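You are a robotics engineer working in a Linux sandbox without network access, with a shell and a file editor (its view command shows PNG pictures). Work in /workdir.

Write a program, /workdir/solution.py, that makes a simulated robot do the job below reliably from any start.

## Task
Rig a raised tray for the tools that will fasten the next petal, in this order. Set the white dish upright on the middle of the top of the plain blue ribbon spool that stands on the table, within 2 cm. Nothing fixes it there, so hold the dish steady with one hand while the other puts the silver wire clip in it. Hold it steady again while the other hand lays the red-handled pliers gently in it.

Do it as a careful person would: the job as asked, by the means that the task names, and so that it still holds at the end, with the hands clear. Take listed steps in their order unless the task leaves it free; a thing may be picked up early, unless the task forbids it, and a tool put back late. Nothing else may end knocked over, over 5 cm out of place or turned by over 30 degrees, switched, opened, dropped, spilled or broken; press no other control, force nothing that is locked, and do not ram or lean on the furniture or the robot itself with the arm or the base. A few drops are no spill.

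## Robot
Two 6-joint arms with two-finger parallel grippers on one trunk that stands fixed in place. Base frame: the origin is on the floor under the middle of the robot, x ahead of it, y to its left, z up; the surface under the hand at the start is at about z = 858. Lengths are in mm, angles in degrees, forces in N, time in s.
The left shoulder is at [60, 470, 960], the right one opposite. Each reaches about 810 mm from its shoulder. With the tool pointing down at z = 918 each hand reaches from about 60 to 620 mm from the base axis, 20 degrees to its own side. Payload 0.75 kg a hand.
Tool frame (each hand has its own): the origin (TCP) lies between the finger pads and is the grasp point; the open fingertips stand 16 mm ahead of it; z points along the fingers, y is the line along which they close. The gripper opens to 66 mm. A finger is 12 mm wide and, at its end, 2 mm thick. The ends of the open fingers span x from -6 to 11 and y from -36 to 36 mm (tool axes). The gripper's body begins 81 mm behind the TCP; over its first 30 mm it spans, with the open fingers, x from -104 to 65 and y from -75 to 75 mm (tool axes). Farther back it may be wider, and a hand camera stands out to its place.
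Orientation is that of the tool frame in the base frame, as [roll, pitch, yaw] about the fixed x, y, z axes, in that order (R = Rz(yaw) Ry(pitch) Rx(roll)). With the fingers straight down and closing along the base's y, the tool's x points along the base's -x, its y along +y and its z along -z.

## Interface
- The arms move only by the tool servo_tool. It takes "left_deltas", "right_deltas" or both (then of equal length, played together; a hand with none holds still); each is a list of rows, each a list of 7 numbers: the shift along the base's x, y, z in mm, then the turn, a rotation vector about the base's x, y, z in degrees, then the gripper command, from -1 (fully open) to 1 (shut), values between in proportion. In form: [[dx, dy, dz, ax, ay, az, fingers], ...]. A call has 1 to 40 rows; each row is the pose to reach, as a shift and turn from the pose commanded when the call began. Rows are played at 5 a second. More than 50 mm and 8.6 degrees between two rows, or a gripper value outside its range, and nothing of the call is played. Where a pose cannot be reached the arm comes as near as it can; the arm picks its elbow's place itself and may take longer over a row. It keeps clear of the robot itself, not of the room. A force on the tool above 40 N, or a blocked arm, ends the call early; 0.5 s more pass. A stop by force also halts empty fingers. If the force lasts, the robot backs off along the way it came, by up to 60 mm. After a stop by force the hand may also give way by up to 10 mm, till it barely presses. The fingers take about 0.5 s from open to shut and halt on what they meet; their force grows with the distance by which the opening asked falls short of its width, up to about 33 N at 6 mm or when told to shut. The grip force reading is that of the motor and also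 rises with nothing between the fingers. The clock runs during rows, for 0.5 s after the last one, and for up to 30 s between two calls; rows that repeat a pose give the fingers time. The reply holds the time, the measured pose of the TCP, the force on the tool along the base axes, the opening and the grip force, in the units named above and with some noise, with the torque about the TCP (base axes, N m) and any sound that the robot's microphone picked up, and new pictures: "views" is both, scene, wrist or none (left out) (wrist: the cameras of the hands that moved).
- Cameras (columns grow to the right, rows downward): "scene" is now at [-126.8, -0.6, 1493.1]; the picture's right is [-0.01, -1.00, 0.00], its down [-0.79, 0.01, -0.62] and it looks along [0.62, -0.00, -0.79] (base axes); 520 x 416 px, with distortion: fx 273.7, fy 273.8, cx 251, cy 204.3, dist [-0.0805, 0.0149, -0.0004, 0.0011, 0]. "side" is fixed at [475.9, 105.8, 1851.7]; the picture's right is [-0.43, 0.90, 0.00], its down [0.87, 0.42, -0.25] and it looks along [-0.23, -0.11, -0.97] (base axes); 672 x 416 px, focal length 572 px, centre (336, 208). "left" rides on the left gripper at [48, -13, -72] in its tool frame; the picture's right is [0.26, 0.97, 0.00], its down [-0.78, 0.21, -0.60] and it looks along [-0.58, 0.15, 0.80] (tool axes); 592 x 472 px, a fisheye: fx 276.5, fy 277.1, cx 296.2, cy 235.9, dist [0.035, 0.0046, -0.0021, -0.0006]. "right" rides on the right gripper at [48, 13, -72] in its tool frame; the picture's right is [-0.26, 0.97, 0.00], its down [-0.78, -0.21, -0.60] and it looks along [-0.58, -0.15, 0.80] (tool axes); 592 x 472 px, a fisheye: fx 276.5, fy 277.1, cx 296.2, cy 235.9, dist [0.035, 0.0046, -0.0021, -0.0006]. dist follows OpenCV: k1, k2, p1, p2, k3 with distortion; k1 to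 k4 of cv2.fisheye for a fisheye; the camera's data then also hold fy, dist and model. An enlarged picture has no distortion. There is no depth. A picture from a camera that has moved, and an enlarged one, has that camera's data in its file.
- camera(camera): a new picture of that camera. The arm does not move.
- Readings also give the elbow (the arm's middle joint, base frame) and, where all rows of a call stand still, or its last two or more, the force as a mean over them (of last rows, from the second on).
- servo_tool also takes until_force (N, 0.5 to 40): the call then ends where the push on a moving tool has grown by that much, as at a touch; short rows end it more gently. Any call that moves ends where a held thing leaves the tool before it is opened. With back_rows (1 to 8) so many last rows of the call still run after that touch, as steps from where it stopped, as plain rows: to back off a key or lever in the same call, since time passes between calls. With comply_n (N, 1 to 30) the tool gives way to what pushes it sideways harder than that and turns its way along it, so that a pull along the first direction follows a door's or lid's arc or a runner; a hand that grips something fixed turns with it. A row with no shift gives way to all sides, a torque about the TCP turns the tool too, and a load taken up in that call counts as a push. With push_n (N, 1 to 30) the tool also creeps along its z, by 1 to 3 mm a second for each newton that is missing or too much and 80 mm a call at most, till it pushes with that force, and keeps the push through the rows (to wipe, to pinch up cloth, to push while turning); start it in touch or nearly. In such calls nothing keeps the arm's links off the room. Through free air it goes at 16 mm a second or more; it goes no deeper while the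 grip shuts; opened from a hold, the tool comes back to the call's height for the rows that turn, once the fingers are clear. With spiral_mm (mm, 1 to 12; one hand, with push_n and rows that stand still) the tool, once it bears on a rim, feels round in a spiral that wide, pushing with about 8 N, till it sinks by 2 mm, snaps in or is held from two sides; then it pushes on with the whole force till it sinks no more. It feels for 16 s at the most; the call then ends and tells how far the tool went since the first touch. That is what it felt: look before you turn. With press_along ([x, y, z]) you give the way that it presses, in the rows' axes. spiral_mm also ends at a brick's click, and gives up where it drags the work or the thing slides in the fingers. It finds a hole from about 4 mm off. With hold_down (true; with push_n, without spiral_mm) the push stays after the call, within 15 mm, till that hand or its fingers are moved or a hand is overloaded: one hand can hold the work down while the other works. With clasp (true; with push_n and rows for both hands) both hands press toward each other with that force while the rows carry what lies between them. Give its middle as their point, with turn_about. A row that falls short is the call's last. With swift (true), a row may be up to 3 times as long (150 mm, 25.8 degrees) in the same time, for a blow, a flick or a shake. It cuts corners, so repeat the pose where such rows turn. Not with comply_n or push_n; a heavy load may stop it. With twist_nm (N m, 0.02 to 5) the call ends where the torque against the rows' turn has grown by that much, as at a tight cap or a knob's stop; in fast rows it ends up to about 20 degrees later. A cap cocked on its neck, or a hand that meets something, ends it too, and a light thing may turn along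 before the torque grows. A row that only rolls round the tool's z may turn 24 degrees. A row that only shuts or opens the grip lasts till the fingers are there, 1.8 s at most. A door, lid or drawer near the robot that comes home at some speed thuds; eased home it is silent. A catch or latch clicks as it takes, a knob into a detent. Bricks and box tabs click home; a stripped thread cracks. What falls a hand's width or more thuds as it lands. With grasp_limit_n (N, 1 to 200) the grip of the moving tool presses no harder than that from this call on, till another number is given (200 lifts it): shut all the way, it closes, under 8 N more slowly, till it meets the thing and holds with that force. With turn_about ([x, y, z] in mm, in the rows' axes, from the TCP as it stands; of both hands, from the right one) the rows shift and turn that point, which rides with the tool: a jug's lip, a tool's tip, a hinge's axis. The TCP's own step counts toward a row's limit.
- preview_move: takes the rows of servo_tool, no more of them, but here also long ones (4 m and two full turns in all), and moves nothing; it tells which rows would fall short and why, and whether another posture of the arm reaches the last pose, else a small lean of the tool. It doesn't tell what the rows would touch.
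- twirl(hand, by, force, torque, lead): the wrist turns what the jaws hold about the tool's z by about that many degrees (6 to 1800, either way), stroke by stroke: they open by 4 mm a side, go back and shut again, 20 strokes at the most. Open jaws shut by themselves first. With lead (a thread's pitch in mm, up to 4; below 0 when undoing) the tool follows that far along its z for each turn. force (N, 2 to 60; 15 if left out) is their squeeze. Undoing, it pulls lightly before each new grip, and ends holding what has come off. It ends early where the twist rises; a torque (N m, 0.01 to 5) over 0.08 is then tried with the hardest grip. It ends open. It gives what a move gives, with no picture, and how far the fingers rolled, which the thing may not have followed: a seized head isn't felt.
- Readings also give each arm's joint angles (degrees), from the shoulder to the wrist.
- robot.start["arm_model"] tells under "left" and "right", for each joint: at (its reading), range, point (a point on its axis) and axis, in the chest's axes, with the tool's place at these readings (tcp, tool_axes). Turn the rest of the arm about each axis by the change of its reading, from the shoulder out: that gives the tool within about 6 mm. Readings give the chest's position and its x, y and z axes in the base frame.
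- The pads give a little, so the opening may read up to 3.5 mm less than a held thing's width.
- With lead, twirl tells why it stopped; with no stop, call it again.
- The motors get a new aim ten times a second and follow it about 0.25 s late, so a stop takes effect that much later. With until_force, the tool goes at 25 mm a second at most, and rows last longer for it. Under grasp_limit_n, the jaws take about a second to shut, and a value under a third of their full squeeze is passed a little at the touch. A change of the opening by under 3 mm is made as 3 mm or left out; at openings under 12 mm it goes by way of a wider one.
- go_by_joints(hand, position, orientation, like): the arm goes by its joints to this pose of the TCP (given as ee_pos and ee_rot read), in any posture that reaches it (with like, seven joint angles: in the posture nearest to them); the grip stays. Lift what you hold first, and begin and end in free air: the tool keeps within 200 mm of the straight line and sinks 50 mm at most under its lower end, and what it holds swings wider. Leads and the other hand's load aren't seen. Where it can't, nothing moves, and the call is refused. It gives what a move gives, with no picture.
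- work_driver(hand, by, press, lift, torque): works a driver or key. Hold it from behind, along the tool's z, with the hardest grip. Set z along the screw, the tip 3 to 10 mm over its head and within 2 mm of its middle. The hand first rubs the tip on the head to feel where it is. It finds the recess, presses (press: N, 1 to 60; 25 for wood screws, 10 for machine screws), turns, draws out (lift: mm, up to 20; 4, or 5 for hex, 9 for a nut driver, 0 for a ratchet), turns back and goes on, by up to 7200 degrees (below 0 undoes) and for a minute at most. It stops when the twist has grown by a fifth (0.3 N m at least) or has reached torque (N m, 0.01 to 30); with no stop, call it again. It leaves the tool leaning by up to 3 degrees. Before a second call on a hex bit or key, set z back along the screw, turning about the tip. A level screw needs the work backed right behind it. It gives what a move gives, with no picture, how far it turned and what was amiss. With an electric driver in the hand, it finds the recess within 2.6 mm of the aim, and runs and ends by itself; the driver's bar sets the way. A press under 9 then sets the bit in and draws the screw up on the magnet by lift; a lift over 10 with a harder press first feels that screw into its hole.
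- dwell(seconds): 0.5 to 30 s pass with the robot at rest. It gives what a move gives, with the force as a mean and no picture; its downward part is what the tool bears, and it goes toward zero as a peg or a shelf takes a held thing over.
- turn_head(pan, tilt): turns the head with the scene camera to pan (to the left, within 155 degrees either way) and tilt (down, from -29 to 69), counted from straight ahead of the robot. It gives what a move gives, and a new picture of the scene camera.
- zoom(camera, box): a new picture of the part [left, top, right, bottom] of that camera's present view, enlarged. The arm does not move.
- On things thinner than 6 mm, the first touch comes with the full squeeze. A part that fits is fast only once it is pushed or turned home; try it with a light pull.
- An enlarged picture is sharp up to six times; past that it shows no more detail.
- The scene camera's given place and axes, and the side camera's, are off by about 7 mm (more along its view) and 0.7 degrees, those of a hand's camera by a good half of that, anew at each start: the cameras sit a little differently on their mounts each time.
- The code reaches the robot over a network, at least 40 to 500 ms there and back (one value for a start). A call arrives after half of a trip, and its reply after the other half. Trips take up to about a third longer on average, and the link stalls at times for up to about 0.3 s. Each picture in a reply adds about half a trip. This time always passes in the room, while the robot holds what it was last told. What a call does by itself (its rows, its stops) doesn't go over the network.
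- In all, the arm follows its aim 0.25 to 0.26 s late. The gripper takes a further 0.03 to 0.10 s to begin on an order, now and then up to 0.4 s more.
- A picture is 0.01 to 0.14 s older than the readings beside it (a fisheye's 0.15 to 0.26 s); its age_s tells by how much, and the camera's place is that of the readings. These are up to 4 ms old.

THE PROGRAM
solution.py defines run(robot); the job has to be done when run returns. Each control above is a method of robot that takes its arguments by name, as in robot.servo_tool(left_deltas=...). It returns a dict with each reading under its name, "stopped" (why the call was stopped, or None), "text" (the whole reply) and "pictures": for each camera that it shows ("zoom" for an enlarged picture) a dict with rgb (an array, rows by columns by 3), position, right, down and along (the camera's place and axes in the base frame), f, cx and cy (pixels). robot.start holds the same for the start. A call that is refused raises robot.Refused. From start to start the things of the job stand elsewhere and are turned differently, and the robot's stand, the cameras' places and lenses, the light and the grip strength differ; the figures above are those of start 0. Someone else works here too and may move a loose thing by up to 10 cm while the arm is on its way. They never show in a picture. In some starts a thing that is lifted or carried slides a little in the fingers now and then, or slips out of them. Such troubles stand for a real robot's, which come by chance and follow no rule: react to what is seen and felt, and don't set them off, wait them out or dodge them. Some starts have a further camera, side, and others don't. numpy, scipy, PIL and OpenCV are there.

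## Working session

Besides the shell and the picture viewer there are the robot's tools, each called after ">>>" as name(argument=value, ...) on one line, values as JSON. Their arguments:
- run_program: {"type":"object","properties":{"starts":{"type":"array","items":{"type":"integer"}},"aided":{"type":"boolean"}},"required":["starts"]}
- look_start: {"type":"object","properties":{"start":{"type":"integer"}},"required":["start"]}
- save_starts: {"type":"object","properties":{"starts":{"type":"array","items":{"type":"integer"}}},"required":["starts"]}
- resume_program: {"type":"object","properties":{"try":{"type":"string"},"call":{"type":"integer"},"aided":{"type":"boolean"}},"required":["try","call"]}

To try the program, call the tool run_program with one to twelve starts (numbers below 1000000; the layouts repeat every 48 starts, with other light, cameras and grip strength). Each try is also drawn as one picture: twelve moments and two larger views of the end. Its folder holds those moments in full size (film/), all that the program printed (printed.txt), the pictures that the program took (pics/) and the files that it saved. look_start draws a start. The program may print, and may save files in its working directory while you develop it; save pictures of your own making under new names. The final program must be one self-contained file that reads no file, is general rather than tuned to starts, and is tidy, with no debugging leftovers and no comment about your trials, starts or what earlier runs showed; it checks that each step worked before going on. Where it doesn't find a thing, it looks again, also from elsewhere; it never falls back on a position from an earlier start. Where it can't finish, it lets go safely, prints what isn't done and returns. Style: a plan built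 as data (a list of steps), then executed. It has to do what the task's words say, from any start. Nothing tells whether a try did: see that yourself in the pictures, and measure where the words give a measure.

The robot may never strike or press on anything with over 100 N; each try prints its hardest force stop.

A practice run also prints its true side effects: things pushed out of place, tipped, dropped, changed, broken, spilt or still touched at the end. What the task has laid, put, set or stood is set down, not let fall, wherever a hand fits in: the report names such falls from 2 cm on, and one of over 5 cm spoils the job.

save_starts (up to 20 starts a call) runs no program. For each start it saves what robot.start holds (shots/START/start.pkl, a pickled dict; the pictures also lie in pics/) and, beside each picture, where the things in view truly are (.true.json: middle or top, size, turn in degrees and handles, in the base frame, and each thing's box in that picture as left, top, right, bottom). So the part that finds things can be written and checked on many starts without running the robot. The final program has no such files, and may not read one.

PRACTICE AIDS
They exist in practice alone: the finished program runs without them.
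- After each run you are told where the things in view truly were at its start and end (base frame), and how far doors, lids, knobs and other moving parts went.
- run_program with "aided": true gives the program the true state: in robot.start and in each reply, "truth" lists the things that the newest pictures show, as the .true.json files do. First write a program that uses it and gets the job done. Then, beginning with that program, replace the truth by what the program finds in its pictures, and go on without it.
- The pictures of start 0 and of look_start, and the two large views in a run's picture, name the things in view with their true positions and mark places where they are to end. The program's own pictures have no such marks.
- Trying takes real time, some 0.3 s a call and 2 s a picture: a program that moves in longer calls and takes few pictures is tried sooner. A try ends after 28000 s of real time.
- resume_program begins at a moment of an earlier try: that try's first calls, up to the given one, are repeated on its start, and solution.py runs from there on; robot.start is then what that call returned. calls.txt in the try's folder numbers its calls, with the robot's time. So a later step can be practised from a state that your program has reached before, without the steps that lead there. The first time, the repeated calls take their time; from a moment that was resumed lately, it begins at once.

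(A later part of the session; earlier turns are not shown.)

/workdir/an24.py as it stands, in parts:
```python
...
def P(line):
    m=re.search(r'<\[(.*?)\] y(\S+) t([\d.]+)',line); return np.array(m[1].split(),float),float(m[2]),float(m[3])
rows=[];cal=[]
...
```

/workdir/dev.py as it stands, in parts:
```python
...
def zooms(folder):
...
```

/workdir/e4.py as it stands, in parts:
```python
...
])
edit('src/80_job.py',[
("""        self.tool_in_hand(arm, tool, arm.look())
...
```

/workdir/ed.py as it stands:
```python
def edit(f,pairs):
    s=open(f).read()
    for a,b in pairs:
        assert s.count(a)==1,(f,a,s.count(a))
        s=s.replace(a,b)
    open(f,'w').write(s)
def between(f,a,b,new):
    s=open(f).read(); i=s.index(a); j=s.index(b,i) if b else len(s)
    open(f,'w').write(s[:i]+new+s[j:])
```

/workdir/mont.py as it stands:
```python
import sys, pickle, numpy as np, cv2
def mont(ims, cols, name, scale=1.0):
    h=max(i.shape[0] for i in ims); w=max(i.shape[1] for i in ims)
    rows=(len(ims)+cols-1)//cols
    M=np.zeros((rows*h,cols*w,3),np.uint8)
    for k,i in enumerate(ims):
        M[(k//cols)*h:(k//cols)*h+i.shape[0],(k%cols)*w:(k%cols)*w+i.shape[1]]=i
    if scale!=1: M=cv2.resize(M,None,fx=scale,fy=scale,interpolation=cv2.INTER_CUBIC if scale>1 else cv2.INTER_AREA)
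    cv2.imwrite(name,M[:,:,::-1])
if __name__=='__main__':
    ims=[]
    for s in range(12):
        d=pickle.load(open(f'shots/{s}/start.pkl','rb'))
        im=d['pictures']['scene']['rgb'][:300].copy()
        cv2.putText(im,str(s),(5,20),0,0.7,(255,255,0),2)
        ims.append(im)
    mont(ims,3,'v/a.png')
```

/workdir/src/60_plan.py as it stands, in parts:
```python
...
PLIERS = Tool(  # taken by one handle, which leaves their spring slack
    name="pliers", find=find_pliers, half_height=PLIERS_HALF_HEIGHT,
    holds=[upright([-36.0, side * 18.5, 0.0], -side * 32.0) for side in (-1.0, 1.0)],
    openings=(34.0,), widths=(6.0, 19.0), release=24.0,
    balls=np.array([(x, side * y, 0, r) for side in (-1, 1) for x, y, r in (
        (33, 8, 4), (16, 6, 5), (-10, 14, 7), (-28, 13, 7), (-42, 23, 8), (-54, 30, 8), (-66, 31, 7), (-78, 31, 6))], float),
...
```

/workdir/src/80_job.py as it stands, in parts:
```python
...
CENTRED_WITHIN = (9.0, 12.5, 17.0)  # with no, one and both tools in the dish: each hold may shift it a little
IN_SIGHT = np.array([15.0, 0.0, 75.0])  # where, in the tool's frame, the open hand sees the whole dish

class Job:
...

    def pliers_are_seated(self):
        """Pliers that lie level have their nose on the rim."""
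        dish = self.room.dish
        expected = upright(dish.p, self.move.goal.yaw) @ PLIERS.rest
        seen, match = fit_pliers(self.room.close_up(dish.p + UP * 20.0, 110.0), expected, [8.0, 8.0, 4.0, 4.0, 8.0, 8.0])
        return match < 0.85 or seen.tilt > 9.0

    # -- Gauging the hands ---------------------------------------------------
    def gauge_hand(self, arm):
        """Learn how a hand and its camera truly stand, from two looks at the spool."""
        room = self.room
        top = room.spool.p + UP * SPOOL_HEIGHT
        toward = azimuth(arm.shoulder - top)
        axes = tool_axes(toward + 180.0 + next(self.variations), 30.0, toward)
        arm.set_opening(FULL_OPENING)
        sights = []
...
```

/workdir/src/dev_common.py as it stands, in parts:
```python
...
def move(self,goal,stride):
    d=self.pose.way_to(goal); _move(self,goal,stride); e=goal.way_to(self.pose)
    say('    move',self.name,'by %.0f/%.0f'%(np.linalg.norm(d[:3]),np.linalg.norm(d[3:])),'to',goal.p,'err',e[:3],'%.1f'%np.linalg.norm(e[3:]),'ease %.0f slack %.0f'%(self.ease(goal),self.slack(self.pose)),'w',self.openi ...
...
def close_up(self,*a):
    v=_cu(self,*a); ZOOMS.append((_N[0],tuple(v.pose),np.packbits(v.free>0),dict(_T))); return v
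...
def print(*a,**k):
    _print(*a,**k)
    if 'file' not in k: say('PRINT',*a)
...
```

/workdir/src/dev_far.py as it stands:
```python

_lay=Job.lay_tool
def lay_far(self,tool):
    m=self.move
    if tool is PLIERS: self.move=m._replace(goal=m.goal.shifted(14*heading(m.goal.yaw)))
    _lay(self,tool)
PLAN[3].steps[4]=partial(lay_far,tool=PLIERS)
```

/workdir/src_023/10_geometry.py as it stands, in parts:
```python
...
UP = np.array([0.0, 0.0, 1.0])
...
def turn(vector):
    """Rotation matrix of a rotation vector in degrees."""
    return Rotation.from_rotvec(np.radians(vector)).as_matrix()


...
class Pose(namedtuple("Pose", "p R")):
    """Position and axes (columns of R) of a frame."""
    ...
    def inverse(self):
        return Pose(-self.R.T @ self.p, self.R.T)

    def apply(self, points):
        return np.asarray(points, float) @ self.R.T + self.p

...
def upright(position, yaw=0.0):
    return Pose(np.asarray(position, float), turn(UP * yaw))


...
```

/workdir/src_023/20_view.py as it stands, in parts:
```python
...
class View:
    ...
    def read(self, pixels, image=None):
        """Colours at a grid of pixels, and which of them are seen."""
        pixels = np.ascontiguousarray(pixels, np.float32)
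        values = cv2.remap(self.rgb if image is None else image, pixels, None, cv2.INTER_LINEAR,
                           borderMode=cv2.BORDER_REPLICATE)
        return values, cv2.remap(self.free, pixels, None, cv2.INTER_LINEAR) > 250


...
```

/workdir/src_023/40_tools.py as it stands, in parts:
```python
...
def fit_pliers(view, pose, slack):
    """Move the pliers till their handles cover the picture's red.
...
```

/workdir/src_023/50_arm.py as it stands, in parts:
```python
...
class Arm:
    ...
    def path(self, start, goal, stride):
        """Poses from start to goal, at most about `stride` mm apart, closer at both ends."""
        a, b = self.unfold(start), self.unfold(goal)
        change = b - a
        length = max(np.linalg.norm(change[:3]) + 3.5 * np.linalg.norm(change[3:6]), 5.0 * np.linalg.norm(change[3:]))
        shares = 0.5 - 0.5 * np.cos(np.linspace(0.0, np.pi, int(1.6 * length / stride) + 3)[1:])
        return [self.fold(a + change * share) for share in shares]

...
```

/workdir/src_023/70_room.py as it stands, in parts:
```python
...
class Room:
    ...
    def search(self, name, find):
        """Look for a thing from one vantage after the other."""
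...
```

>>> run_program(starts=[36,38,39,41], aided=true)

```text
start 36: the program ran to its end; ended at 373 s after 150 calls; force stops 0; side effects: none; picture: runs/024_start36/film.png
truly, at the start (base frame, mm): sprinkle dish middle [285.0, -108.0, 875.0], turned -68.0 degrees; spare plain ribbon spool middle [311.0, 40.0, 892.0], turned -14.0 degrees; wire clip middle [279.0, 188.0, 863.0], turned 114.0 degrees; needle nose pliers middle [434.0, 235.0, 864.0], turned -74.0 degrees; wire clip jaw middle [285.0, 195.0, 863.0], turned to -0.0 degrees (shut 0.0, open 30.0); pliers handle middle [393.0, 232.0, 864.0], turned to -0.0 degrees (shut 0.0, open 17.0)
truly, at the end (base frame, mm): sprinkle dish middle [310.0, 42.0, 943.0], turned -54.0 degrees; spare plain ribbon spool middle [311.0, 40.0, 892.0], turned -13.0 degrees; wire clip middle [307.0, 44.0, 938.0], turned 72.0 degrees; needle nose pliers middle [322.0, 54.0, 964.0], turned -96.0 degrees; pliers handle middle [283.0, 66.0, 965.0], turned to -0.0 degrees (shut 0.0, open 17.0); wire clip jaw middle [316.0, 45.0, 938.0], turned to -0.0 degrees (shut 0.0, open 30.0); scroll wheel middle [641.0, 418.0, 881.0], turned to 0.0 degrees (shut 0.0, open 360.0); right mouse button middle [644.0, 433.0, 884.0], slid to -0.0 (shut 0.0, open 1.0); left mouse button middle [647.0, 405.0, 884.0], slid to -0.0 (shut 0.0, open 1.0); red hat mesh square middle [630.0, -544.0, 885.0], its own corners [[497.0, -505.0, 921.0], [501.0, -586.0, 936.0], [763.0, -578.0, 939.0], [759.0, -491.0, 922.0]], 54% lying open; blue tub lid middle [600.0, 675.0, 916.0], turned -82.0 degrees
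truly, parts that move: wire clip jaw turns from 0 (shut) to 30 (open) degrees: -0 at the start, -0 to 4.2 on the way, -0 at the end; pliers handle turns from 0 (shut) to 17 (open) degrees: -0 at the start, -0 to -0 on the way, -0 at the end; scroll wheel turns from 0 (shut) to 360 (open) degrees: 0 at the start, 0 to 0 on the way, 0 at the end; right mouse button slides from 0 (shut) to 1 (open) mm: -0 at the start, -0 to -0 on the way, -0 at the end; left mouse button slides from 0 (shut) to 1 (open) mm: -0 at the start, -0 to -0 on the way, -0 at the end
Done: the dish stands on the spool with the clip and the pliers in it.

start 38: the program ran to its end; ended at 486 s after 194 calls; force stops 0; side effects: none; picture: runs/024_start38/film.png
truly, at the start (base frame, mm): sprinkle dish middle [371.0, -114.0, 875.0], turned -66.0 degrees; spare plain ribbon spool middle [416.0, 62.0, 892.0], turned 31.0 degrees; wire clip middle [244.0, 85.0, 863.0], turned 77.0 degrees; needle nose pliers middle [396.0, 290.0, 864.0], turned 101.0 degrees; wire clip jaw middle [253.0, 86.0, 863.0], turned to -0.0 degrees (shut 0.0, open 30.0); pliers handle middle [437.0, 289.0, 864.0], turned to -0.0 degrees (shut 0.0, open 17.0)
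truly, at the end (base frame, mm): sprinkle dish middle [406.0, 62.0, 943.0], turned -82.0 degrees; spare plain ribbon spool middle [416.0, 62.0, 892.0], turned 31.0 degrees; wire clip middle [401.0, 61.0, 938.0], turned 64.0 degrees; needle nose pliers middle [420.0, 44.0, 959.0], turned 166.0 degrees; pliers handle middle [438.0, 81.0, 963.0], turned to -0.0 degrees (shut 0.0, open 17.0); wire clip jaw middle [410.0, 61.0, 938.0], turned to -0.0 degrees (shut 0.0, open 30.0); scroll wheel middle [641.0, 418.0, 881.0], turned to 0.0 degrees (shut 0.0, open 360.0); right mouse button middle [644.0, 433.0, 884.0], slid to -0.0 (shut 0.0, open 1.0); left mouse button middle [647.0, 405.0, 884.0], slid to -0.0 (shut 0.0, open 1.0); red hat mesh square middle [630.0, -544.0, 885.0], its own corners [[497.0, -505.0, 921.0], [501.0, -586.0, 936.0], [763.0, -578.0, 939.0], [759.0, -491.0, 922.0]], 54% lying open
truly, parts that move: wire clip jaw turns from 0 (shut) to 30 (open) degrees: -0 at the start, -0 to -0 on the way, -0 at the end; pliers handle turns from 0 (shut) to 17 (open) degrees: -0 at the start, -0 to -0 on the way, -0 at the end; scroll wheel turns from 0 (shut) to 360 (open) degrees: 0 at the start, 0 to 0 on the way, 0 at the end; right mouse button slides from 0 (shut) to 1 (open) mm: -0 at the start, -0 to -0 on the way, -0 at the end; left mouse button slides from 0 (shut) to 1 (open) mm: -0 at the start, -0 to -0 on the way, -0 at the end
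Done: the dish stands on the spool with the clip and the pliers in it.

start 39: the program ran to its end; ended at 493 s after 194 calls; force stops 0; side effects: none; picture: runs/024_start39/film.png
truly, at the start (base frame, mm): sprinkle dish middle [414.0, -128.0, 875.0], turned 18.0 degrees; spare plain ribbon spool middle [409.0, 19.0, 892.0], turned 163.0 degrees; wire clip middle [273.0, 50.0, 863.0], turned 51.0 degrees; needle nose pliers middle [389.0, 292.0, 864.0], turned -152.0 degrees; wire clip jaw middle [282.0, 48.0, 863.0], turned to -0.0 degrees (shut 0.0, open 30.0); pliers handle middle [378.0, 331.0, 864.0], turned to -0.0 degrees (shut 0.0, open 17.0)
truly, at the end (base frame, mm): sprinkle dish middle [399.0, 11.0, 943.0], turned 28.0 degrees; spare plain ribbon spool middle [409.0, 19.0, 892.0], turned 163.0 degrees; wire clip middle [397.0, 9.0, 938.0], turned 38.0 degrees; needle nose pliers middle [391.0, 28.0, 958.0], turned -57.0 degrees; pliers handle middle [353.0, 13.0, 965.0], turned to -0.0 degrees (shut 0.0, open 17.0); scroll wheel middle [641.0, 418.0, 881.0], turned to 0.0 degrees (shut 0.0, open 360.0); right mouse button middle [644.0, 433.0, 884.0], slid to -0.0 (shut 0.0, open 1.0); red hat mesh square middle [630.0, -544.0, 885.0], its own corners [[497.0, -505.0, 921.0], [501.0, -586.0, 936.0], [763.0, -578.0, 939.0], [759.0, -491.0, 922.0]], 54% lying open; left mouse button middle [647.0, 405.0, 884.0], slid to -0.0 (shut 0.0, open 1.0)
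truly, parts that move: wire clip jaw turns from 0 (shut) to 30 (open) degrees: -0 at the start, -0 to -0 on the way, -0 at the end; pliers handle turns from 0 (shut) to 17 (open) degrees: -0 at the start, -0 to -0 on the way, -0 at the end; right mouse button slides from 0 (shut) to 1 (open) mm: -0 at the start, -0 to -0 on the way, -0 at the end; left mouse button slides from 0 (shut) to 1 (open) mm: -0 at the start, -0 to -0 on the way, -0 at the end; scroll wheel turns from 0 (shut) to 360 (open) degrees: 0 at the start, 0 to 0 on the way, 0 at the end
Done: the dish stands on the spool with the clip and the pliers in it.

start 41: the program ran to its end; ended at 594 s after 265 calls; force stops 0; side effects: none; picture: runs/024_start41/film.png
truly, at the start (base frame, mm): sprinkle dish middle [444.0, -215.0, 875.0], turned 40.0 degrees; spare plain ribbon spool middle [477.0, 20.0, 892.0], turned 45.0 degrees; wire clip middle [322.0, 101.0, 863.0], turned -50.0 degrees; needle nose pliers middle [379.0, 232.0, 864.0], turned -48.0 degrees; pliers handle middle [343.0, 212.0, 864.0], turned to -0.0 degrees (shut 0.0, open 17.0); wire clip jaw middle [318.0, 93.0, 863.0], turned to -0.0 degrees (shut 0.0, open 30.0); left mouse button middle [697.0, 355.0, 884.0], slid to -0.0 (shut 0.0, open 1.0); right mouse button middle [694.0, 383.0, 884.0], slid to -0.0 (shut 0.0, open 1.0); computer mouse middle [724.0, 372.0, 878.0], turned -84.0 degrees
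truly, at the end (base frame, mm): sprinkle dish middle [473.0, 13.0, 943.0], turned 32.0 degrees; spare plain ribbon spool middle [477.0, 19.0, 892.0], turned 45.0 degrees; wire clip middle [478.0, 12.0, 938.0], turned -104.0 degrees; needle nose pliers middle [455.0, 26.0, 958.0], turned -29.0 degrees
truly, parts that move: pliers handle turns from 0 (shut) to 17 (open) degrees: -0 at the start, -0 to -0 on the way, -0 at the end; wire clip jaw turns from 0 (shut) to 30 (open) degrees: -0 at the start, -0 to -0 on the way, -0 at the end; left mouse button slides from 0 (shut) to 1 (open) mm: -0 at the start, -0 to -0 on the way, -0 at the end; right mouse button slides from 0 (shut) to 1 (open) mm: -0 at the start, -0 to -0 on the way, -0 at the end; scroll wheel turns from 0 (shut) to 360 (open) degrees: 0 at the start, 0 to 0 on the way, 0 at the end
Trouble: the dish is not where it was.
Trouble: the left arm was stopped in row 8 (left hand): the held thing left the tool; the commanded pose is now the measured one.
Trouble: the left arm was stopped in row 8 (left hand): the held thing left the tool; the commanded pose is now the measured one.
Done: the dish stands on the spool with the clip and the pliers in it.
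```

```bash
cd /workdir && python3 rep.py 024; for s in 36 38 39 41; do echo "== $s"; awk '/> lay_tool pliers/{p=1} p' runs/024_start$s/dev.txt | grep -v "outline\|match" | grep "TRUE pliers\|TRUE dish\|> \|fit_pliers\|shut\|feel\|spool <" | cut -c1-130 | tail -48; done
```

```text
024_start36 368 s [6: off 150.5 true 150] take_dish w3.1 [51: off 1.8 true 1] take_tool clip w9.2 w3.5 [99: off 1.4 true 1] take_tool pliers w11.0 w3.3 [147: off 2.8 true 2] 
   150 PRINT Done: the dish stands on the spool with the clip and the pliers in it.
024_start38 482 s [6: off 182.3 true 182] take_dish w3.3 [48: off 7.3 true 7] take_tool clip w9.9 w3.7 [103: off 7.2 true 6] take_tool pliers w15.6 w2.4 [159: off 9.0 true 8] w4.4 w16.1 [191: off 10.3 true 10] 
   194 PRINT Done: the dish stands on the spool with the clip and the pliers in it.
024_start39 489 s [6: off 146.9 true 147] take_dish w2.6 [51: off 2.9 true 2] take_tool clip w8.5 w2.2 [105: off 2.2 true 2] take_tool pliers w12.2 w6.4 [160: off 10.1 true 10] w3.8 w11.9 [191: off 13.1 true 13] 
   194 PRINT Done: the dish stands on the spool with the clip and the pliers in it.
024_start41 592 s [6: off 237.1 true 237] take_dish follow_dish:None@23 
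   23 PRINT Trouble: the dish is not where it was.
   follow_dish:None@29 [29: off 229.8 true 228] take_dish w3.8 follow_dish:None@46 follow_dish:None@48 [60: off 4.2 true 4] take_tool clip w8.8 w2.9 [112: off 4.7 true 4] take_tool pliers w12.4 w2.5 
   142 STOPPED stopped in row 8 (left hand): the held thing left the tool; the commanded pose is now the measured one
   
   142 PRINT Trouble: the left arm was stopped in row 8 (left hand): the held thing left the tool; the commanded pose
   [153: off 6.8 true 6] take_tool pliers w12.8 
   170 STOPPED stopped in row 8 (left hand): the held thing left the tool; the commanded pose is now the measured one
   
   170 PRINT Trouble: the left arm was stopped in row 8 (left hand): the held thing left the tool; the commanded pose
   [177: off 6.8 true 6] take_tool pliers w13.3 w3.1 [230: off 9.5 true 9] w2.2 w13.3 [262: off 7.9 true 7] 
   265 PRINT Done: the dish stands on the spool with the clip and the pliers in it.
== 36
126   319 > lay_tool pliers
127   322       TRUE dish (310.0, 42.0, 943.0) -55.0 0
127   322       TRUE pliers (366.0, 177.0, 998.0) -85.0 20
128   326       TRUE pliers (324.0, 49.0, 999.0) -98.0 20
129   328       TRUE pliers (327.0, 52.0, 991.0) -98.0 20
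130   328       TRUE dish (310.0, 42.0, 943.0) -54.0 0
130   328     look left <[ 336.4   61.8 1002.8] y-109 t159.6> w 11.0
130   328     fit_pliers = (<[316.3  24.6 993.7] y-86 t19.6>, 0.93) 
130   328     follow_dish = <[311.6  39.9 926.1] y-0 t0.4> 
131   331       TRUE pliers (325.0, 52.0, 975.0) -98.0 19
132   333       TRUE pliers (324.0, 52.0, 968.0) -97.0 17
133   336       TRUE pliers (323.0, 52.0, 965.0) -97.0 15
134   338     feel left lim 34.0 drift [-0.5  0.6] 0.0/5 3.9/6 3.9/2
134   338     -> True
134   338 > release_tool pliers
135   339       TRUE pliers (323.0, 53.0, 965.0) -97.0 16
136   342       TRUE pliers (322.0, 54.0, 964.0) -96.0 3
138   352 > release_dish
140   356       TRUE pliers (322.0, 54.0, 964.0) -96.0 4
141   360 > survey
147   368     follow_dish = <[310.8  39.7 927. ] y0 t0.3> 
147   368     follow_spool_under = <[312.1  37.6 859.7] y0 t0.1> 
147   368   spool <[313.4  37.7 858. ] y0 t0.0> dish <[311.6  39.8 926. ] y0 t0.0> off 2.8 head [-4.7 -0.4  6.8]
150   368     fit_pliers = (<[318.4  28.9 955.5] y-82 t9.6>, 0.93) 
== 38
143   362       TRUE dish (410.0, 66.0, 943.0) -83.0 1
143   362       TRUE pliers (414.0, 50.0, 976.0) 167.0 16
144   364       TRUE dish (410.0, 67.0, 943.0) -83.0 1
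144   364       TRUE pliers (414.0, 50.0, 974.0) 167.0 16
145   366       TRUE dish (410.0, 66.0, 943.0) -83.0 0
145   366       TRUE pliers (414.0, 50.0, 974.0) 166.0 16
146   369       TRUE pliers (414.0, 50.0, 973.0) 166.0 15
146   369     feel left lim 34.0 drift [ 0.9 -0.5] 0.0/6 3.9/6 7.9/6 10.9/6 12.3/4 12.6/1
146   369     -> True
146   369 > release_tool pliers
147   370       TRUE pliers (414.0, 51.0, 974.0) 166.0 15
148   374       TRUE dish (410.0, 66.0, 943.0) -82.0 0
148   374       TRUE pliers (414.0, 49.0, 964.0) 165.0 3
150   383       TRUE pliers (414.0, 49.0, 964.0) 166.0 3
150   383 > release_dish
151   384       TRUE dish (409.0, 66.0, 943.0) -82.0 0
151   384       TRUE pliers (414.0, 48.0, 964.0) 166.0 3
153   391 > survey
159   399     follow_dish = <[411.3  71.5 927. ] y-0 t0.2> 
159   399     follow_spool_under = <[421.6  67.4 856.3] y0 t0.2> 
159   399   spool <[420.1  67.3 858. ] y0 t0.0> dish <[412.2  71.6 926. ] y0 t0.0> off 9.0 head [ 4.1  0.5 -4.7]
162   399     fit_pliers = (<[391.   70.1 967.9] y175 t4.6>, 0.92) 
162   399 > seat_pliers
162   399 > pinch_dish right (240.00, False, 18.00)
164   410     look right <[ 395.6    3.2 1019.4] y157 t153.5> w 28.4
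164   410     follow_dish = <[410.   71.7 926. ] y-0 t0.3> 
166   414     look right <[392.1   8.8 980.1] y157 t152.1> w 28.4
166   414     follow_dish = <[414.2  71.8 925.7] y0 t0.2> 
172   432       TRUE dish (407.0, 63.0, 943.0) -82.0 0
172   432       TRUE pliers (410.0, 45.0, 964.0) 166.0 3
172   432     shut right 4.4 moved [0.1 0.6 0.2] force [5.1, 5.9, 2.3]
173   433       TRUE pliers (410.0, 44.0, 964.0) 166.0 3
175   444       TRUE dish (406.0, 63.0, 943.0) -82.0 0
175   444       TRUE pliers (409.0, 44.0, 964.0) 166.0 3
177   448       TRUE pliers (408.0, 45.0, 964.0) 167.0 3
177   448     shut left 16.1 moved [-0.5 -0.6  0.7] force [-0.4, 0.0, -0.3]
178   451       TRUE pliers (420.0, 45.0, 967.0) 167.0 3
178   451 > release_tool pliers
179   452       TRUE pliers (420.0, 45.0, 966.0) 167.0 3
180   456       TRUE pliers (421.0, 44.0, 959.0) 166.0 16
181   460       TRUE dish (406.0, 62.0, 943.0) -82.0 0
181   460       TRUE pliers (420.0, 44.0, 959.0) 166.0 16
182   466 > release_dish
185   473 > survey
191   482     follow_dish = <[408.4  67.8 926.7] y0 t0.3> 
191   482     follow_spool_under = <[422.9  67.3 854. ] y0 t0.3> 
191   482   spool <[419.4  66.9 858. ] y0 t0.0> dish <[409.2  67.9 926. ] y0 t0.0> off 10.3 head [ 4.1  0.5 -4.7]
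194   482     fit_pliers = (<[390.6  64.2 966.6] y177 t14.7>, 0.93) 
== 39
143   368       TRUE pliers (408.0, 23.0, 966.0) -58.0 14
144   370       TRUE pliers (407.0, 24.0, 966.0) -58.0 14
145   372       TRUE dish (404.0, 11.0, 943.0) 23.0 1
146   375       TRUE pliers (407.0, 23.0, 966.0) -58.0 13
147   377     feel left lim 34.0 drift [-0.7 -0.9] 0.0/-7 6.5/-2 6.1/0 6.2/8 6.5/11 6.2/-5
147   377     -> True
147   377 > release_tool pliers
149   382       TRUE dish (404.0, 11.0, 943.0) 23.0 0
149   382       TRUE pliers (409.0, 23.0, 964.0) -57.0 3
150   386       TRUE dish (404.0, 11.0, 943.0) 23.0 1
151   393       TRUE dish (403.0, 11.0, 943.0) 23.0 1
151   393 > release_dish
152   394       TRUE dish (403.0, 11.0, 943.0) 23.0 0
153   396       TRUE pliers (409.0, 22.0, 964.0) -57.0 3
154   401 > survey
160   408     follow_dish = <[412.2  10.2 927.6] y-0 t0.2> 
160   408     follow_spool_under = <[420.1  17.4 858.8] y0 t0.2> 
160   408   spool <[420.8  17.6 858. ] y0 t0.0> dish <[413.8  10.2 926. ] y0 t0.0> off 10.1 head [ 6.3  0.2 -7.4]
163   408     fit_pliers = (<[411.4  -5.  977.1] y-46 t5.8>, 0.94) 
163   408 > seat_pliers
163   408 > pinch_dish right (252.00, False, 0.00)
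165   418     look right <[ 395.3  -57.5 1022. ] y162 t157.4> w 28.2
165   418     follow_dish = <[413.1  10.9 926.1] y0 t0.2> 
167   421     look right <[394.4 -54.  986.1] y162 t156.2> w 28.2
167   421     follow_dish = <[414.7   9.9 926. ] y-0 t0.1> 
172   437       TRUE dish (400.0, 11.0, 944.0) 27.0 3
172   437       TRUE pliers (407.0, 20.0, 966.0) -56.0 4
172   437     shut right 3.8 moved [-0.7  0.6  0.5] force [1.7, 2.7, 1.3]
173   439       TRUE dish (400.0, 11.0, 944.0) 27.0 2
174   446       TRUE pliers (407.0, 20.0, 965.0) -56.0 4
175   452       TRUE pliers (406.0, 20.0, 965.0) -56.0 4
176   453       TRUE pliers (406.0, 20.0, 965.0) -56.0 3
177   456       TRUE dish (400.0, 11.0, 943.0) 27.0 2
177   456       TRUE pliers (401.0, 19.0, 965.0) -57.0 4
177   456     shut left 11.9 moved [ 0.8 -0.3 -0.5] force [7.7, -6.6, 3.1]
178   459       TRUE dish (399.0, 11.0, 943.0) 27.0 0
178   459       TRUE pliers (392.0, 27.0, 964.0) -58.0 5
178   459 > release_tool pliers
179   460       TRUE dish (399.0, 11.0, 943.0) 28.0 0
179   460       TRUE pliers (391.0, 28.0, 964.0) -58.0 5
180   463       TRUE pliers (390.0, 28.0, 959.0) -57.0 17
182   474 > release_dish
184   478       TRUE pliers (391.0, 28.0, 958.0) -57.0 17
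185   482 > survey
191   489     follow_dish = <[408.8  10.4 926.7] y-0 t0.0> 
191   489     follow_spool_under = <[420.9  17.4 857.4] y0 t0.2> 
191   489   spool <[420.4  17.6 858. ] y0 t0.0> dish <[409.5  10.4 926. ] y0 t0.0> off 13.1 head [ 6.3  0.2 -7.4]
194   489     fit_pliers = (<[388.5   1.  972.3] y-47 t18.6>, 0.93) 
== 41
211   468     follow_dish = <[477.7  17.5 926.3] y0 t0.6> 
212   470       TRUE pliers (472.0, 26.0, 974.0) -35.0 18
213   473       TRUE pliers (471.0, 26.0, 975.0) -35.0 18
214   475       TRUE pliers (473.0, 25.0, 966.0) -33.0 15
215   477       TRUE pliers (473.0, 25.0, 965.0) -32.0 11
216   479       TRUE pliers (472.0, 25.0, 965.0) -32.0 10
216   479     feel left lim 34.0 drift [-0.6 -1. ] 0.0/-2 12.9/11 14.0/5 13.8/3
216   479     -> True
216   479 > release_tool pliers
218   483       TRUE pliers (471.0, 25.0, 964.0) -31.0 2
220   492 > release_dish
221   493       TRUE dish (471.0, 12.0, 943.0) 34.0 1
221   493       TRUE pliers (471.0, 24.0, 964.0) -32.0 2
222   496       TRUE dish (471.0, 12.0, 943.0) 34.0 0
222   496       TRUE pliers (471.0, 24.0, 964.0) -31.0 3
223   500 > survey
230   513     follow_dish = <[477.7  16.3 925.6] y-0 t0.4> 
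230   513     follow_spool_under = <[484.8  23.6 856.6] y-0 t0.5> 
230   513   spool <[483.6  23.3 858. ] y0 t0.0> dish <[477.3  16.2 926. ] y0 t0.0> off 9.5 head [ 0.2  0.  -0.2]
233   513     fit_pliers = (<[475.2   5.2 981. ] y-22 t4.8>, 0.95) 
233   513 > seat_pliers
233   513 > pinch_dish right (276.00, True, 18.00)
236   527     look right <[ 466.5  -53.1 1018. ] y-0 t153.9> w 31.0
236   527     follow_dish = <[476.6  16.5 925.7] y0 t1.0> 
238   530     look right <[469.8 -51.3 985.2] y-1 t152.2> w 31.0
238   530     follow_dish = <[478.5  17.1 925.9] y-0 t1.5> 
242   539       TRUE dish (472.0, 13.0, 943.0) 32.0 1
242   539       TRUE pliers (472.0, 25.0, 964.0) -32.0 4
242   539     shut right 2.2 moved [-0.7  0.8  0.3] force [4.3, 4.8, 1.2]
243   541       TRUE pliers (472.0, 25.0, 964.0) -33.0 4
245   551       TRUE pliers (473.0, 25.0, 964.0) -33.0 4
247   555       TRUE pliers (467.0, 21.0, 964.0) -31.0 6
247   555     shut left 13.3 moved [-0.2 -0.5  3.3] force [3.3, -2.6, 3.4]
248   558       TRUE pliers (456.0, 25.0, 964.0) -32.0 8
248   558 > release_tool pliers
249   558       TRUE pliers (455.0, 26.0, 964.0) -32.0 8
250   561       TRUE pliers (455.0, 26.0, 958.0) -29.0 20
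251   565       TRUE dish (473.0, 13.0, 943.0) 32.0 1
252   572       TRUE pliers (455.0, 26.0, 958.0) -29.0 19
252   572 > release_dish
253   572       TRUE dish (473.0, 13.0, 943.0) 32.0 0
253   572       TRUE pliers (455.0, 26.0, 958.0) -29.0 20
254   575       TRUE pliers (455.0, 26.0, 958.0) -29.0 19
255   579 > survey
262   592     follow_dish = <[478.3  17.2 926.1] y0 t0.4> 
262   592     follow_spool_under = <[485.6  23.5 855.7] y-0 t0.6> 
262   592   spool <[483.5  23.3 858. ] y0 t0.0> dish <[478.5  17.2 926. ] y0 t0.0> off 7.9 head [ 0.2  0.  -0.2]
265   592     fit_pliers = (<[460.2   7.7 970.1] y-19 t19.8>, 0.94) 
```

```bash
cd /workdir && awk '$1>=126 && $1<=152' runs/024_start41/dev.txt | grep -v "outline\|match" | cut -c1-190; cat > an25.py <<'EOF'
"""Fit of the pliers in the head's close-ups after they were laid."""
from dev import *
import re
def P(line):
    m=re.search(r'<\[(.*?)\] y(\S+) t([\d.]+)',line); return np.array(m[1].split(),float),float(m[2]),float(m[3])
LEVEL=Pose(np.array([14.,0,37.5]),turn([0,3.,0]))
rows=[]
for f in sorted(sum([glob.glob('runs/'+a+'*') for a in sys.argv[1:]],[])):
    if not os.path.exists(f+'/dev.txt'): continue
    t=open(f+'/dev.txt').read()
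    if 'PRINT Done' not in t: continue
    Z={z[0]:z for z in zooms(f)}; fresh=False
    for l in t.split('\n'):
        if ' spool <' in l: dish=upright(P(l[l.index('dish'):])[0]); fresh=True
        if 'direct =' in l and 'None' not in l: yaw=P(l[l.index('goal'):])[1]
        if 'shows_pliers_in = True' in l and fresh:
            fresh=False; n,v,T=Z[int(l.split()[0])]; fr=upright(dish.p,yaw)
            a,ma=fit_pliers(v,fr@PLIERS.rest,[8.,8.,0,0,0,8.]); b,mb=fit_pliers(v,fr@LEVEL,[8.,8.,0,0,0,8.])
            c,mc=fit_pliers(v,fr@PLIERS.rest,[8.,8.,4.,4.,8.,8.])
            al=lambda p:upright(dish.p,p.yaw).inverse().apply(p.p)[0]
            rows.append((T['pliers'][2]<8,yaw,'%-12s y%4.0f true tilt %2d | down %.3f along %5.1f | level %.3f along %5.1f | diff %6.3f | free pitch %.0f'%(f[5:],yaw,T['pliers'][2],ma,al(a),mb,al(b),ma-mb,-np.degrees(np.arcsin(c.R[2,0])))))
for r in sorted(rows): print(r[2])
EOF
python3 an25.py 016 017 018 019 020 021 023 024
```

```text
127   280     feel left lim 28.0 drift [-0.1 -1.2] 0.0/7 4.5/6 10.7/8 15.6/11 15.6/14 15.5/12
127   280     -> True
128   280     look left <[373.3 255.6 871.4] y-69 t145.0> w 34.0
128   280     fit_pliers = (<[393.7 211.5 867.2] y-37 t0.0>, 0.93) 
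128   280     sight <[393.7 211.5 864.5] y-37 t0.0> shift [ 6.3  4.6 -2.9] miss [ 0.1 -0.2  2.7 -0.3  0.2 -0.1] True
129   284       TRUE pliers (377.0, 231.0, 864.0) -47.0 0
129   284     shut left 12.4 moved [-0.9 -1.1 -0.4] force [-5.3, 1.7, 7.3]
130   286       TRUE pliers (377.0, 230.0, 894.0) -47.0 0
130   286     move left by 32/0 to [372.4 254.5 900.3] err [ 0.7 -0.2 -2.1] 0.1 ease 27 slack 298 w 12.3
131   286     look left <[373.1 254.3 898.2] y-69 t144.9> w 12.3
131   286     fit_pliers = (<[391.8 210.5 894. ] y-35 t7.5>, 0.95) 
131   286 > hold_dish
132   292       TRUE pliers (455.0, 158.0, 911.0) -38.0 18
132   292     move left by 111/20 to [451.6 179.6 920.2] err [-0.2 -0.8 -0.4] 0.7 ease 38 slack 144 w 12.3
132   292 > pinch_dish right (252.00, False, 0.00)
133   298       TRUE pliers (455.0, 157.0, 911.0) -38.0 18
133   298     move right by 437/30 to [ 461.   -47.6 1019.4] err [0.8 1.6 0.5] 1.9 ease 30 slack 45 w 30.8
134   298     look right <[ 461.8  -46.  1019.9] y162 t157.8> w 30.8
134   298     follow_dish = <[474.8  19.  919. ] y-0 t1.8> 
134   298     correct right seen-true [-5.6 -1.4 -7. ] tilt 1.8 now [6.1 5.8 1.3] [-1.4  0.1 -2.6]
135   301     move right by 38/1 to [462.4 -43.3 987.3] err [ 0.5 -1.2 -3.9] 0.5 ease 35 slack 63 w 30.8
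136   301     look right <[462.9 -44.5 983.4] y162 t155.9> w 30.8
136   301     follow_dish = <[481.4  19.5 926.1] y0 t0.4> 
136   301     correct right seen-true [ 1.  -0.8  0.1] tilt 0.4 now [5.4 6.2 0.9] [-1.1  0.3 -2.6]
137   303     move right by 7/1 to [463.7 -39.4 978.2] err [-1.3  0.3  2.9] 0.4 ease 35 slack 61 w 30.8
138   304     move right by 3/0 to [463.7 -39.4 978.2] err [-0.6  1.1  0.5] 0.2 ease 35 slack 59 w 30.8
139   307     move right by 24/0 to [466.7 -30.2 956.3] err [-1.3 -1.3  0.4] 0.2 ease 35 slack 61 w 30.8
140   307       TRUE pliers (455.0, 156.0, 910.0) -38.0 18
141   310       TRUE dish (473.0, 14.0, 944.0) 32.0 2
141   310       TRUE clip (479.0, 14.0, 940.0) -103.0 2
141   310     shut right 2.5 moved [0.4 0.  0. ] force [-5.1, -4.3, 0.1]
141   310 > lay_tool pliers
142   313 STOPPED stopped in row 8 (left hand): the held thing left the tool; the commanded pose is now the measured one [[0.1, -0.1, 2.0], [-5.9, -4.9, 0.1]]
142   313       TRUE dish (473.0, 14.0, 943.0) 32.0 2
142   313       TRUE clip (479.0, 14.0, 939.0) -103.0 2
142   313       TRUE pliers (460.0, 190.0, 864.0) -45.0 0
142   313 PRINT Trouble: the left arm was stopped in row 8 (left hand): the held thing left the tool; the commanded pose is now the measured one.
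142   313 > let_go_safely
143   316       TRUE dish (473.0, 14.0, 943.0) 32.0 1
143   316       TRUE clip (478.0, 14.0, 939.0) -103.0 1
143   316     move left by 40/0 to [ 454.2  175.9 1044.8] err [ 1.1 -0.9 -1.4] 0.4 ease 22 slack 88 w 0.0
145   318       TRUE dish (473.0, 14.0, 943.0) 32.0 0
145   318       TRUE clip (479.0, 14.0, 938.0) -103.0 0
146   322     move right by 47/1 to [ 463.5  -39.8 1003.1] err [ 1.7 -1.  -7.1] 1.0 ease 29 slack 50 w 18.4
146   322 > survey
147   330     move left by 318/125 to [ 270.  430. 1088.] err [-1.7  0.7 -3.2] 1.9 ease 52 slack 222 w 0.0
148   337     move right by 445/29 to [ 270. -430. 1088.] err [-0.2 -1.1  4.2] 2.1 ease 51 slack 218 w 18.4
018_start9   y-168 true tilt 17 | down 0.933 along   0.1 | level 0.897 along   8.9 | diff  0.036 | free pitch 18
020_start20  y-168 true tilt 21 | down 0.931 along  -2.9 | level 0.894 along   6.0 | diff  0.037 | free pitch 20
021_start87  y-168 true tilt 17 | down 0.948 along  -3.6 | level 0.903 along   5.6 | diff  0.045 | free pitch 17
021_start90  y-168 true tilt 16 | down 0.932 along   2.6 | level 0.902 along  10.8 | diff  0.030 | free pitch 16
023_start33  y-168 true tilt 17 | down 0.944 along  -0.2 | level 0.905 along   8.6 | diff  0.038 | free pitch 17
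020_start26  y-144 true tilt 20 | down 0.926 along  -1.4 | level 0.881 along   4.6 | diff  0.045 | free pitch 25
017_start21  y-120 true tilt 17 | down 0.920 along   1.5 | level 0.866 along   6.8 | diff  0.054 | free pitch 22
016_start21  y-108 true tilt 17 | down 0.912 along   2.2 | level 0.850 along   6.1 | diff  0.062 | free pitch 22
016_start40  y-108 true tilt 18 | down 0.897 along   3.1 | level 0.822 along   4.7 | diff  0.074 | free pitch 23
017_start31  y-108 true tilt 18 | down 0.906 along   0.9 | level 0.836 along   4.9 | diff  0.070 | free pitch 23
019_start6   y-108 true tilt 16 | down 0.907 along   5.9 | level 0.853 along   9.1 | diff  0.054 | free pitch 21
020_start28  y -84 true tilt 19 | down 0.915 along   4.1 | level 0.843 along   5.9 | diff  0.072 | free pitch 22
017_start3   y -72 true tilt 18 | down 0.902 along   4.6 | level 0.813 along   5.4 | diff  0.089 | free pitch 21
018_start3   y -72 true tilt 17 | down 0.905 along   5.0 | level 0.820 along   6.0 | diff  0.085 | free pitch 21
023_start84  y -72 true tilt 20 | down 0.904 along   3.5 | level 0.824 along   4.8 | diff  0.080 | free pitch 23
019_start8   y -60 true tilt 18 | down 0.904 along   6.6 | level 0.816 along   6.7 | diff  0.087 | free pitch 20
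021_start83  y -60 true tilt 20 | down 0.906 along   5.2 | level 0.828 along   4.8 | diff  0.078 | free pitch 22
021_start84  y -60 true tilt 18 | down 0.916 along   5.6 | level 0.845 along   5.7 | diff  0.071 | free pitch 20
023_start35  y -60 true tilt 20 | down 0.916 along   5.3 | level 0.840 along   3.3 | diff  0.076 | free pitch 20
016_start4   y -48 true tilt 16 | down 0.908 along   9.4 | level 0.838 along   7.4 | diff  0.070 | free pitch 18
018_start10  y -48 true tilt 21 | down 0.908 along   5.3 | level 0.832 along   3.2 | diff  0.075 | free pitch 22
018_start11  y -48 true tilt 20 | down 0.908 along   5.4 | level 0.833 along   3.9 | diff  0.075 | free pitch 21
018_start7   y -48 true tilt 18 | down 0.915 along   7.3 | level 0.841 along   4.7 | diff  0.074 | free pitch 19
019_start18  y -48 true tilt 17 | down 0.915 along   9.1 | level 0.848 along   6.7 | diff  0.067 | free pitch 17
020_start19  y -48 true tilt 19 | down 0.901 along   6.9 | level 0.828 along   5.1 | diff  0.074 | free pitch 20
020_start25  y -48 true tilt 16 | down 0.912 along   8.9 | level 0.845 along   6.9 | diff  0.067 | free pitch 18
021_start81  y -48 true tilt 18 | down 0.908 along   8.0 | level 0.834 along   6.1 | diff  0.074 | free pitch 19
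021_start95  y -48 true tilt 18 | down 0.916 along   8.3 | level 0.843 along   5.4 | diff  0.073 | free pitch 19
024_start39  y -48 true tilt 17 | down 0.896 along   7.0 | level 0.833 along   5.8 | diff  0.063 | free pitch 18
016_start46  y -36 true tilt 19 | down 0.907 along   6.1 | level 0.818 along   2.7 | diff  0.089 | free pitch 19
017_start1   y -36 true tilt 18 | down 0.911 along   9.4 | level 0.830 along   5.0 | diff  0.081 | free pitch 18
020_start27  y -36 true tilt 16 | down 0.919 along  10.1 | level 0.868 along   7.3 | diff  0.051 | free pitch 16
021_start80  y -36 true tilt 18 | down 0.908 along   8.8 | level 0.830 along   5.4 | diff  0.078 | free pitch 19
021_start89  y -36 true tilt 17 | down 0.910 along  10.5 | level 0.837 along   6.9 | diff  0.073 | free pitch 18
023_start32  y -36 true tilt 16 | down 0.907 along   9.8 | level 0.844 along   7.0 | diff  0.063 | free pitch 17
016_start34  y -24 true tilt 17 | down 0.912 along  10.3 | level 0.830 along   7.0 | diff  0.081 | free pitch 17
019_start13  y -24 true tilt 16 | down 0.919 along  11.5 | level 0.856 along   8.9 | diff  0.063 | free pitch 16
021_start92  y -24 true tilt 16 | down 0.926 along  12.7 | level 0.860 along  10.6 | diff  0.066 | free pitch 17
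024_start41  y -24 true tilt 19 | down 0.900 along   8.9 | level 0.807 along   6.0 | diff  0.093 | free pitch 19
021_start78  y -12 true tilt 16 | down 0.927 along  14.0 | level 0.842 along  11.2 | diff  0.084 | free pitch 16
019_start17  y   0 true tilt 18 | down 0.929 along   8.5 | level 0.861 along   6.8 | diff  0.068 | free pitch 16
020_start37  y   0 true tilt 17 | down 0.931 along  11.3 | level 0.866 along  10.0 | diff  0.065 | free pitch 16
017_start29  y  12 true tilt 20 | down 0.916 along   6.7 | level 0.787 along   5.0 | diff  0.128 | free pitch 19
017_start43  y  12 true tilt 18 | down 0.933 along   8.9 | level 0.842 along   8.2 | diff  0.091 | free pitch 17
019_start10  y  12 true tilt 18 | down 0.927 along  10.0 | level 0.850 along   9.4 | diff  0.077 | free pitch 18
019_start12  y  12 true tilt 18 | down 0.934 along  10.4 | level 0.838 along   8.5 | diff  0.097 | free pitch 17
020_start24  y  12 true tilt 16 | down 0.926 along  11.5 | level 0.867 along   9.5 | diff  0.058 | free pitch 15
018_start45  y 144 true tilt 16 | down 0.889 along   2.2 | level 0.860 along  10.5 | diff  0.028 | free pitch 13
021_start86  y 180 true tilt 19 | down 0.917 along  -0.9 | level 0.888 along   7.7 | diff  0.029 | free pitch 16
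023_start83  y 180 true tilt 19 | down 0.925 along   0.4 | level 0.902 along   8.0 | diff  0.023 | free pitch 16
024_start38  y 180 true tilt 16 | down 0.917 along   2.1 | level 0.890 along  10.5 | diff  0.028 | free pitch 14
024_start36  y -84 true tilt  4 | down 0.920 along  12.4 | level 0.920 along  11.9 | diff  0.000 | free pitch 10
024_start39  y -48 true tilt  3 | down 0.895 along  24.9 | level 0.930 along  19.8 | diff -0.035 | free pitch 6
024_start41  y -24 true tilt  3 | down 0.891 along  27.0 | level 0.933 along  21.5 | diff -0.042 | free pitch 4
017_start40  y   0 true tilt  3 | down 0.880 along  22.8 | level 0.936 along  16.7 | diff -0.055 | free pitch 3
023_start30  y   0 true tilt  3 | down 0.875 along  25.4 | level 0.935 along  19.6 | diff -0.060 | free pitch 2
024_start38  y 180 true tilt  3 | down 0.867 along   9.6 | level 0.912 along  16.4 | diff -0.045 | free pitch 4
```

```bash
cd /workdir && python3 - <<'EOF'
from ed import *
between('src/80_job.py',"    def pliers_are_seated(self):","    # -- Gauging the hands",
'''    def pliers_are_seated(self):
        """Whether the pliers dip into the dish rather than lie level on its rim."""
        dish = upright(self.room.dish.p, self.move.goal.yaw)
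        view = self.room.close_up(dish.p + UP * 20.0, 110.0)
        seated, level = (fit_pliers(view, dish @ pose, [8.0, 8.0, 0.0, 0.0, 0.0, 8.0])[1] for pose in (PLIERS.rest, ON_THE_RIM))
        return level < max(seated - 0.01, 0.85)

''')
edit('src/80_job.py',[("IN_SIGHT = np","ON_THE_RIM = Pose(np.array([14.0, 0.0, 37.5]), turn([0.0, 3.0, 0.0]))  # the pliers, when laid too far forward\nIN_SIGHT = np")])
EOF
./build.sh src/dev_far.py; grep -n "release_tool\|seat_pl" runs/024_start36/dev.txt; sed -n 136,150p runs/024_start36/calls.txt | cut -c1-120
```

```text
1930 solution.py
208: 86   212 > release_tool clip
314:134   338 > release_tool pliers
136 342.5 s servo_tool
137 344.9 s servo_tool
138 351.6 s servo_tool
139 352.7 s servo_tool
140 356.2 s servo_tool
141 360.3 s servo_tool
142 367.2 s servo_tool
143 368.5 s turn_head
144 369.0 s zoom
145 369.5 s zoom
146 370.0 s zoom
147 370.5 s zoom
148 371.5 s zoom
149 372.1 s zoom
150 372.6 s zoom
```

>>> run_program(starts=[36,42,44], aided=true)

```text
start 36: the program ran to its end; ended at 470 s after 187 calls; force stops 0; side effects: none; picture: runs/025_start36/film.png
truly, at the start (base frame, mm): sprinkle dish middle [285.0, -108.0, 875.0], turned -68.0 degrees; spare plain ribbon spool middle [311.0, 40.0, 892.0], turned -14.0 degrees; wire clip middle [279.0, 188.0, 863.0], turned 114.0 degrees; needle nose pliers middle [434.0, 235.0, 864.0], turned -74.0 degrees; wire clip jaw middle [285.0, 195.0, 863.0], turned to -0.0 degrees (shut 0.0, open 30.0); pliers handle middle [393.0, 232.0, 864.0], turned to -0.0 degrees (shut 0.0, open 17.0)
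truly, at the end (base frame, mm): sprinkle dish middle [310.0, 43.0, 943.0], turned -55.0 degrees; spare plain ribbon spool middle [311.0, 40.0, 892.0], turned -14.0 degrees; wire clip middle [306.0, 44.0, 938.0], turned 52.0 degrees; needle nose pliers middle [318.0, 63.0, 959.0], turned -89.0 degrees; pliers handle middle [278.0, 70.0, 964.0], turned to -0.0 degrees (shut 0.0, open 17.0); wire clip jaw middle [315.0, 42.0, 938.0], turned to -0.0 degrees (shut 0.0, open 30.0); scroll wheel middle [641.0, 418.0, 881.0], turned to 0.0 degrees (shut 0.0, open 360.0); right mouse button middle [644.0, 433.0, 884.0], slid to -0.0 (shut 0.0, open 1.0); red hat mesh square middle [630.0, -544.0, 885.0], its own corners [[497.0, -505.0, 921.0], [501.0, -586.0, 936.0], [763.0, -578.0, 939.0], [759.0, -491.0, 922.0]], 54% lying open; left mouse button middle [647.0, 405.0, 884.0], slid to -0.0 (shut 0.0, open 1.0); blue tub lid middle [600.0, 675.0, 916.0], turned -82.0 degrees
truly, parts that move: wire clip jaw turns from 0 (shut) to 30 (open) degrees: -0 at the start, -0 to 2.5 on the way, -0 at the end; pliers handle turns from 0 (shut) to 17 (open) degrees: -0 at the start, -0 to -0 on the way, -0 at the end; scroll wheel turns from 0 (shut) to 360 (open) degrees: 0 at the start, 0 to 0 on the way, 0 at the end; right mouse button slides from 0 (shut) to 1 (open) mm: -0 at the start, -0 to -0 on the way, -0 at the end; left mouse button slides from 0 (shut) to 1 (open) mm: -0 at the start, -0 to -0 on the way, -0 at the end
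Done: the dish stands on the spool with the clip and the pliers in it.

start 42: the program ran to its end; ended at 402 s after 182 calls; force stops 0; side effects: none; picture: runs/025_start42/film.png
truly, at the start (base frame, mm): sprinkle dish middle [330.0, -223.0, 875.0], turned -92.0 degrees; spare plain ribbon spool middle [410.0, 12.0, 892.0], turned -54.0 degrees; wire clip middle [455.0, 164.0, 863.0], turned 8.0 degrees; needle nose pliers middle [376.0, 350.0, 864.0], turned -59.0 degrees; pliers handle middle [337.0, 337.0, 864.0], turned to -0.0 degrees (shut 0.0, open 17.0); wire clip jaw middle [460.0, 157.0, 863.0], turned to -0.0 degrees (shut 0.0, open 30.0); left mouse button middle [647.0, 405.0, 884.0], slid to -0.0 (shut 0.0, open 1.0); right mouse button middle [644.0, 433.0, 884.0], slid to -0.0 (shut 0.0, open 1.0); computer mouse middle [674.0, 422.0, 878.0], turned -84.0 degrees
truly, at the end (base frame, mm): sprinkle dish middle [411.0, 14.0, 943.0], turned -87.0 degrees; spare plain ribbon spool middle [410.0, 12.0, 892.0], turned -53.0 degrees; wire clip middle [412.0, 18.0, 938.0], turned -51.0 degrees; needle nose pliers middle [406.0, 33.0, 959.0], turned -53.0 degrees; red hat mesh square middle [630.0, -544.0, 885.0], its own corners [[497.0, -505.0, 921.0], [501.0, -586.0, 936.0], [763.0, -578.0, 939.0], [759.0, -491.0, 922.0]], 54% lying open; right mouse button middle [644.0, 433.0, 884.0], slid to -0.0 (shut 0.0, open 1.0); left mouse button middle [647.0, 405.0, 884.0], slid to -0.0 (shut 0.0, open 1.0); blue tub lid middle [600.0, 675.0, 916.0], turned -82.0 degrees
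truly, parts that move: pliers handle turns from 0 (shut) to 17 (open) degrees: -0 at the start, -0 to -0 on the way, -0 at the end; wire clip jaw turns from 0 (shut) to 30 (open) degrees: -0 at the start, -0 to -0 on the way, -0 at the end; left mouse button slides from 0 (shut) to 1 (open) mm: -0 at the start, -0 to -0 on the way, -0 at the end; right mouse button slides from 0 (shut) to 1 (open) mm: -0 at the start, -0 to -0 on the way, -0 at the end; scroll wheel turns from 0 (shut) to 360 (open) degrees: 0 at the start, 0 to 0 on the way, 0 at the end
Done: the dish stands on the spool with the clip and the pliers in it.

start 44: the program ran to its end; ended at 431 s after 184 calls; force stops 0; side effects: none; picture: runs/025_start44/film.png
truly, at the start (base frame, mm): sprinkle dish middle [397.0, -295.0, 875.0], turned 85.0 degrees; spare plain ribbon spool middle [341.0, -93.0, 892.0], turned -57.0 degrees; wire clip middle [343.0, 50.0, 863.0], turned -93.0 degrees; needle nose pliers middle [387.0, 249.0, 864.0], turned -63.0 degrees; wire clip jaw middle [335.0, 47.0, 863.0], turned to -0.0 degrees (shut 0.0, open 30.0); pliers handle middle [347.0, 238.0, 864.0], turned to -0.0 degrees (shut 0.0, open 17.0)
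truly, at the end (base frame, mm): sprinkle dish middle [337.0, -101.0, 943.0], turned 86.0 degrees; spare plain ribbon spool middle [341.0, -94.0, 892.0], turned -57.0 degrees; wire clip middle [339.0, -99.0, 938.0], turned -65.0 degrees; needle nose pliers middle [326.0, -84.0, 959.0], turned -33.0 degrees; pliers handle middle [298.0, -114.0, 964.0], turned to -0.0 degrees (shut 0.0, open 17.0); wire clip jaw middle [334.0, -105.0, 938.0], turned to -0.0 degrees (shut 0.0, open 30.0); blue tub lid middle [600.0, 575.0, 916.0], turned -82.0 degrees; snowflake sprinkles tub middle [600.0, 575.0, 888.0], turned -82.0 degrees
truly, parts that move: wire clip jaw turns from 0 (shut) to 30 (open) degrees: -0 at the start, -0 to -0 on the way, -0 at the end; pliers handle turns from 0 (shut) to 17 (open) degrees: -0 at the start, -0 to -0 on the way, -0 at the end; right mouse button slides from 0 (shut) to 1 (open) mm: -0 at the start, -0 to -0 on the way, -0 at the end; left mouse button slides from 0 (shut) to 1 (open) mm: -0 at the start, -0 to -0 on the way, -0 at the end; scroll wheel turns from 0 (shut) to 360 (open) degrees: 0 at the start, 0 to 0 on the way, 0 at the end
Done: the dish stands on the spool with the clip and the pliers in it.
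```

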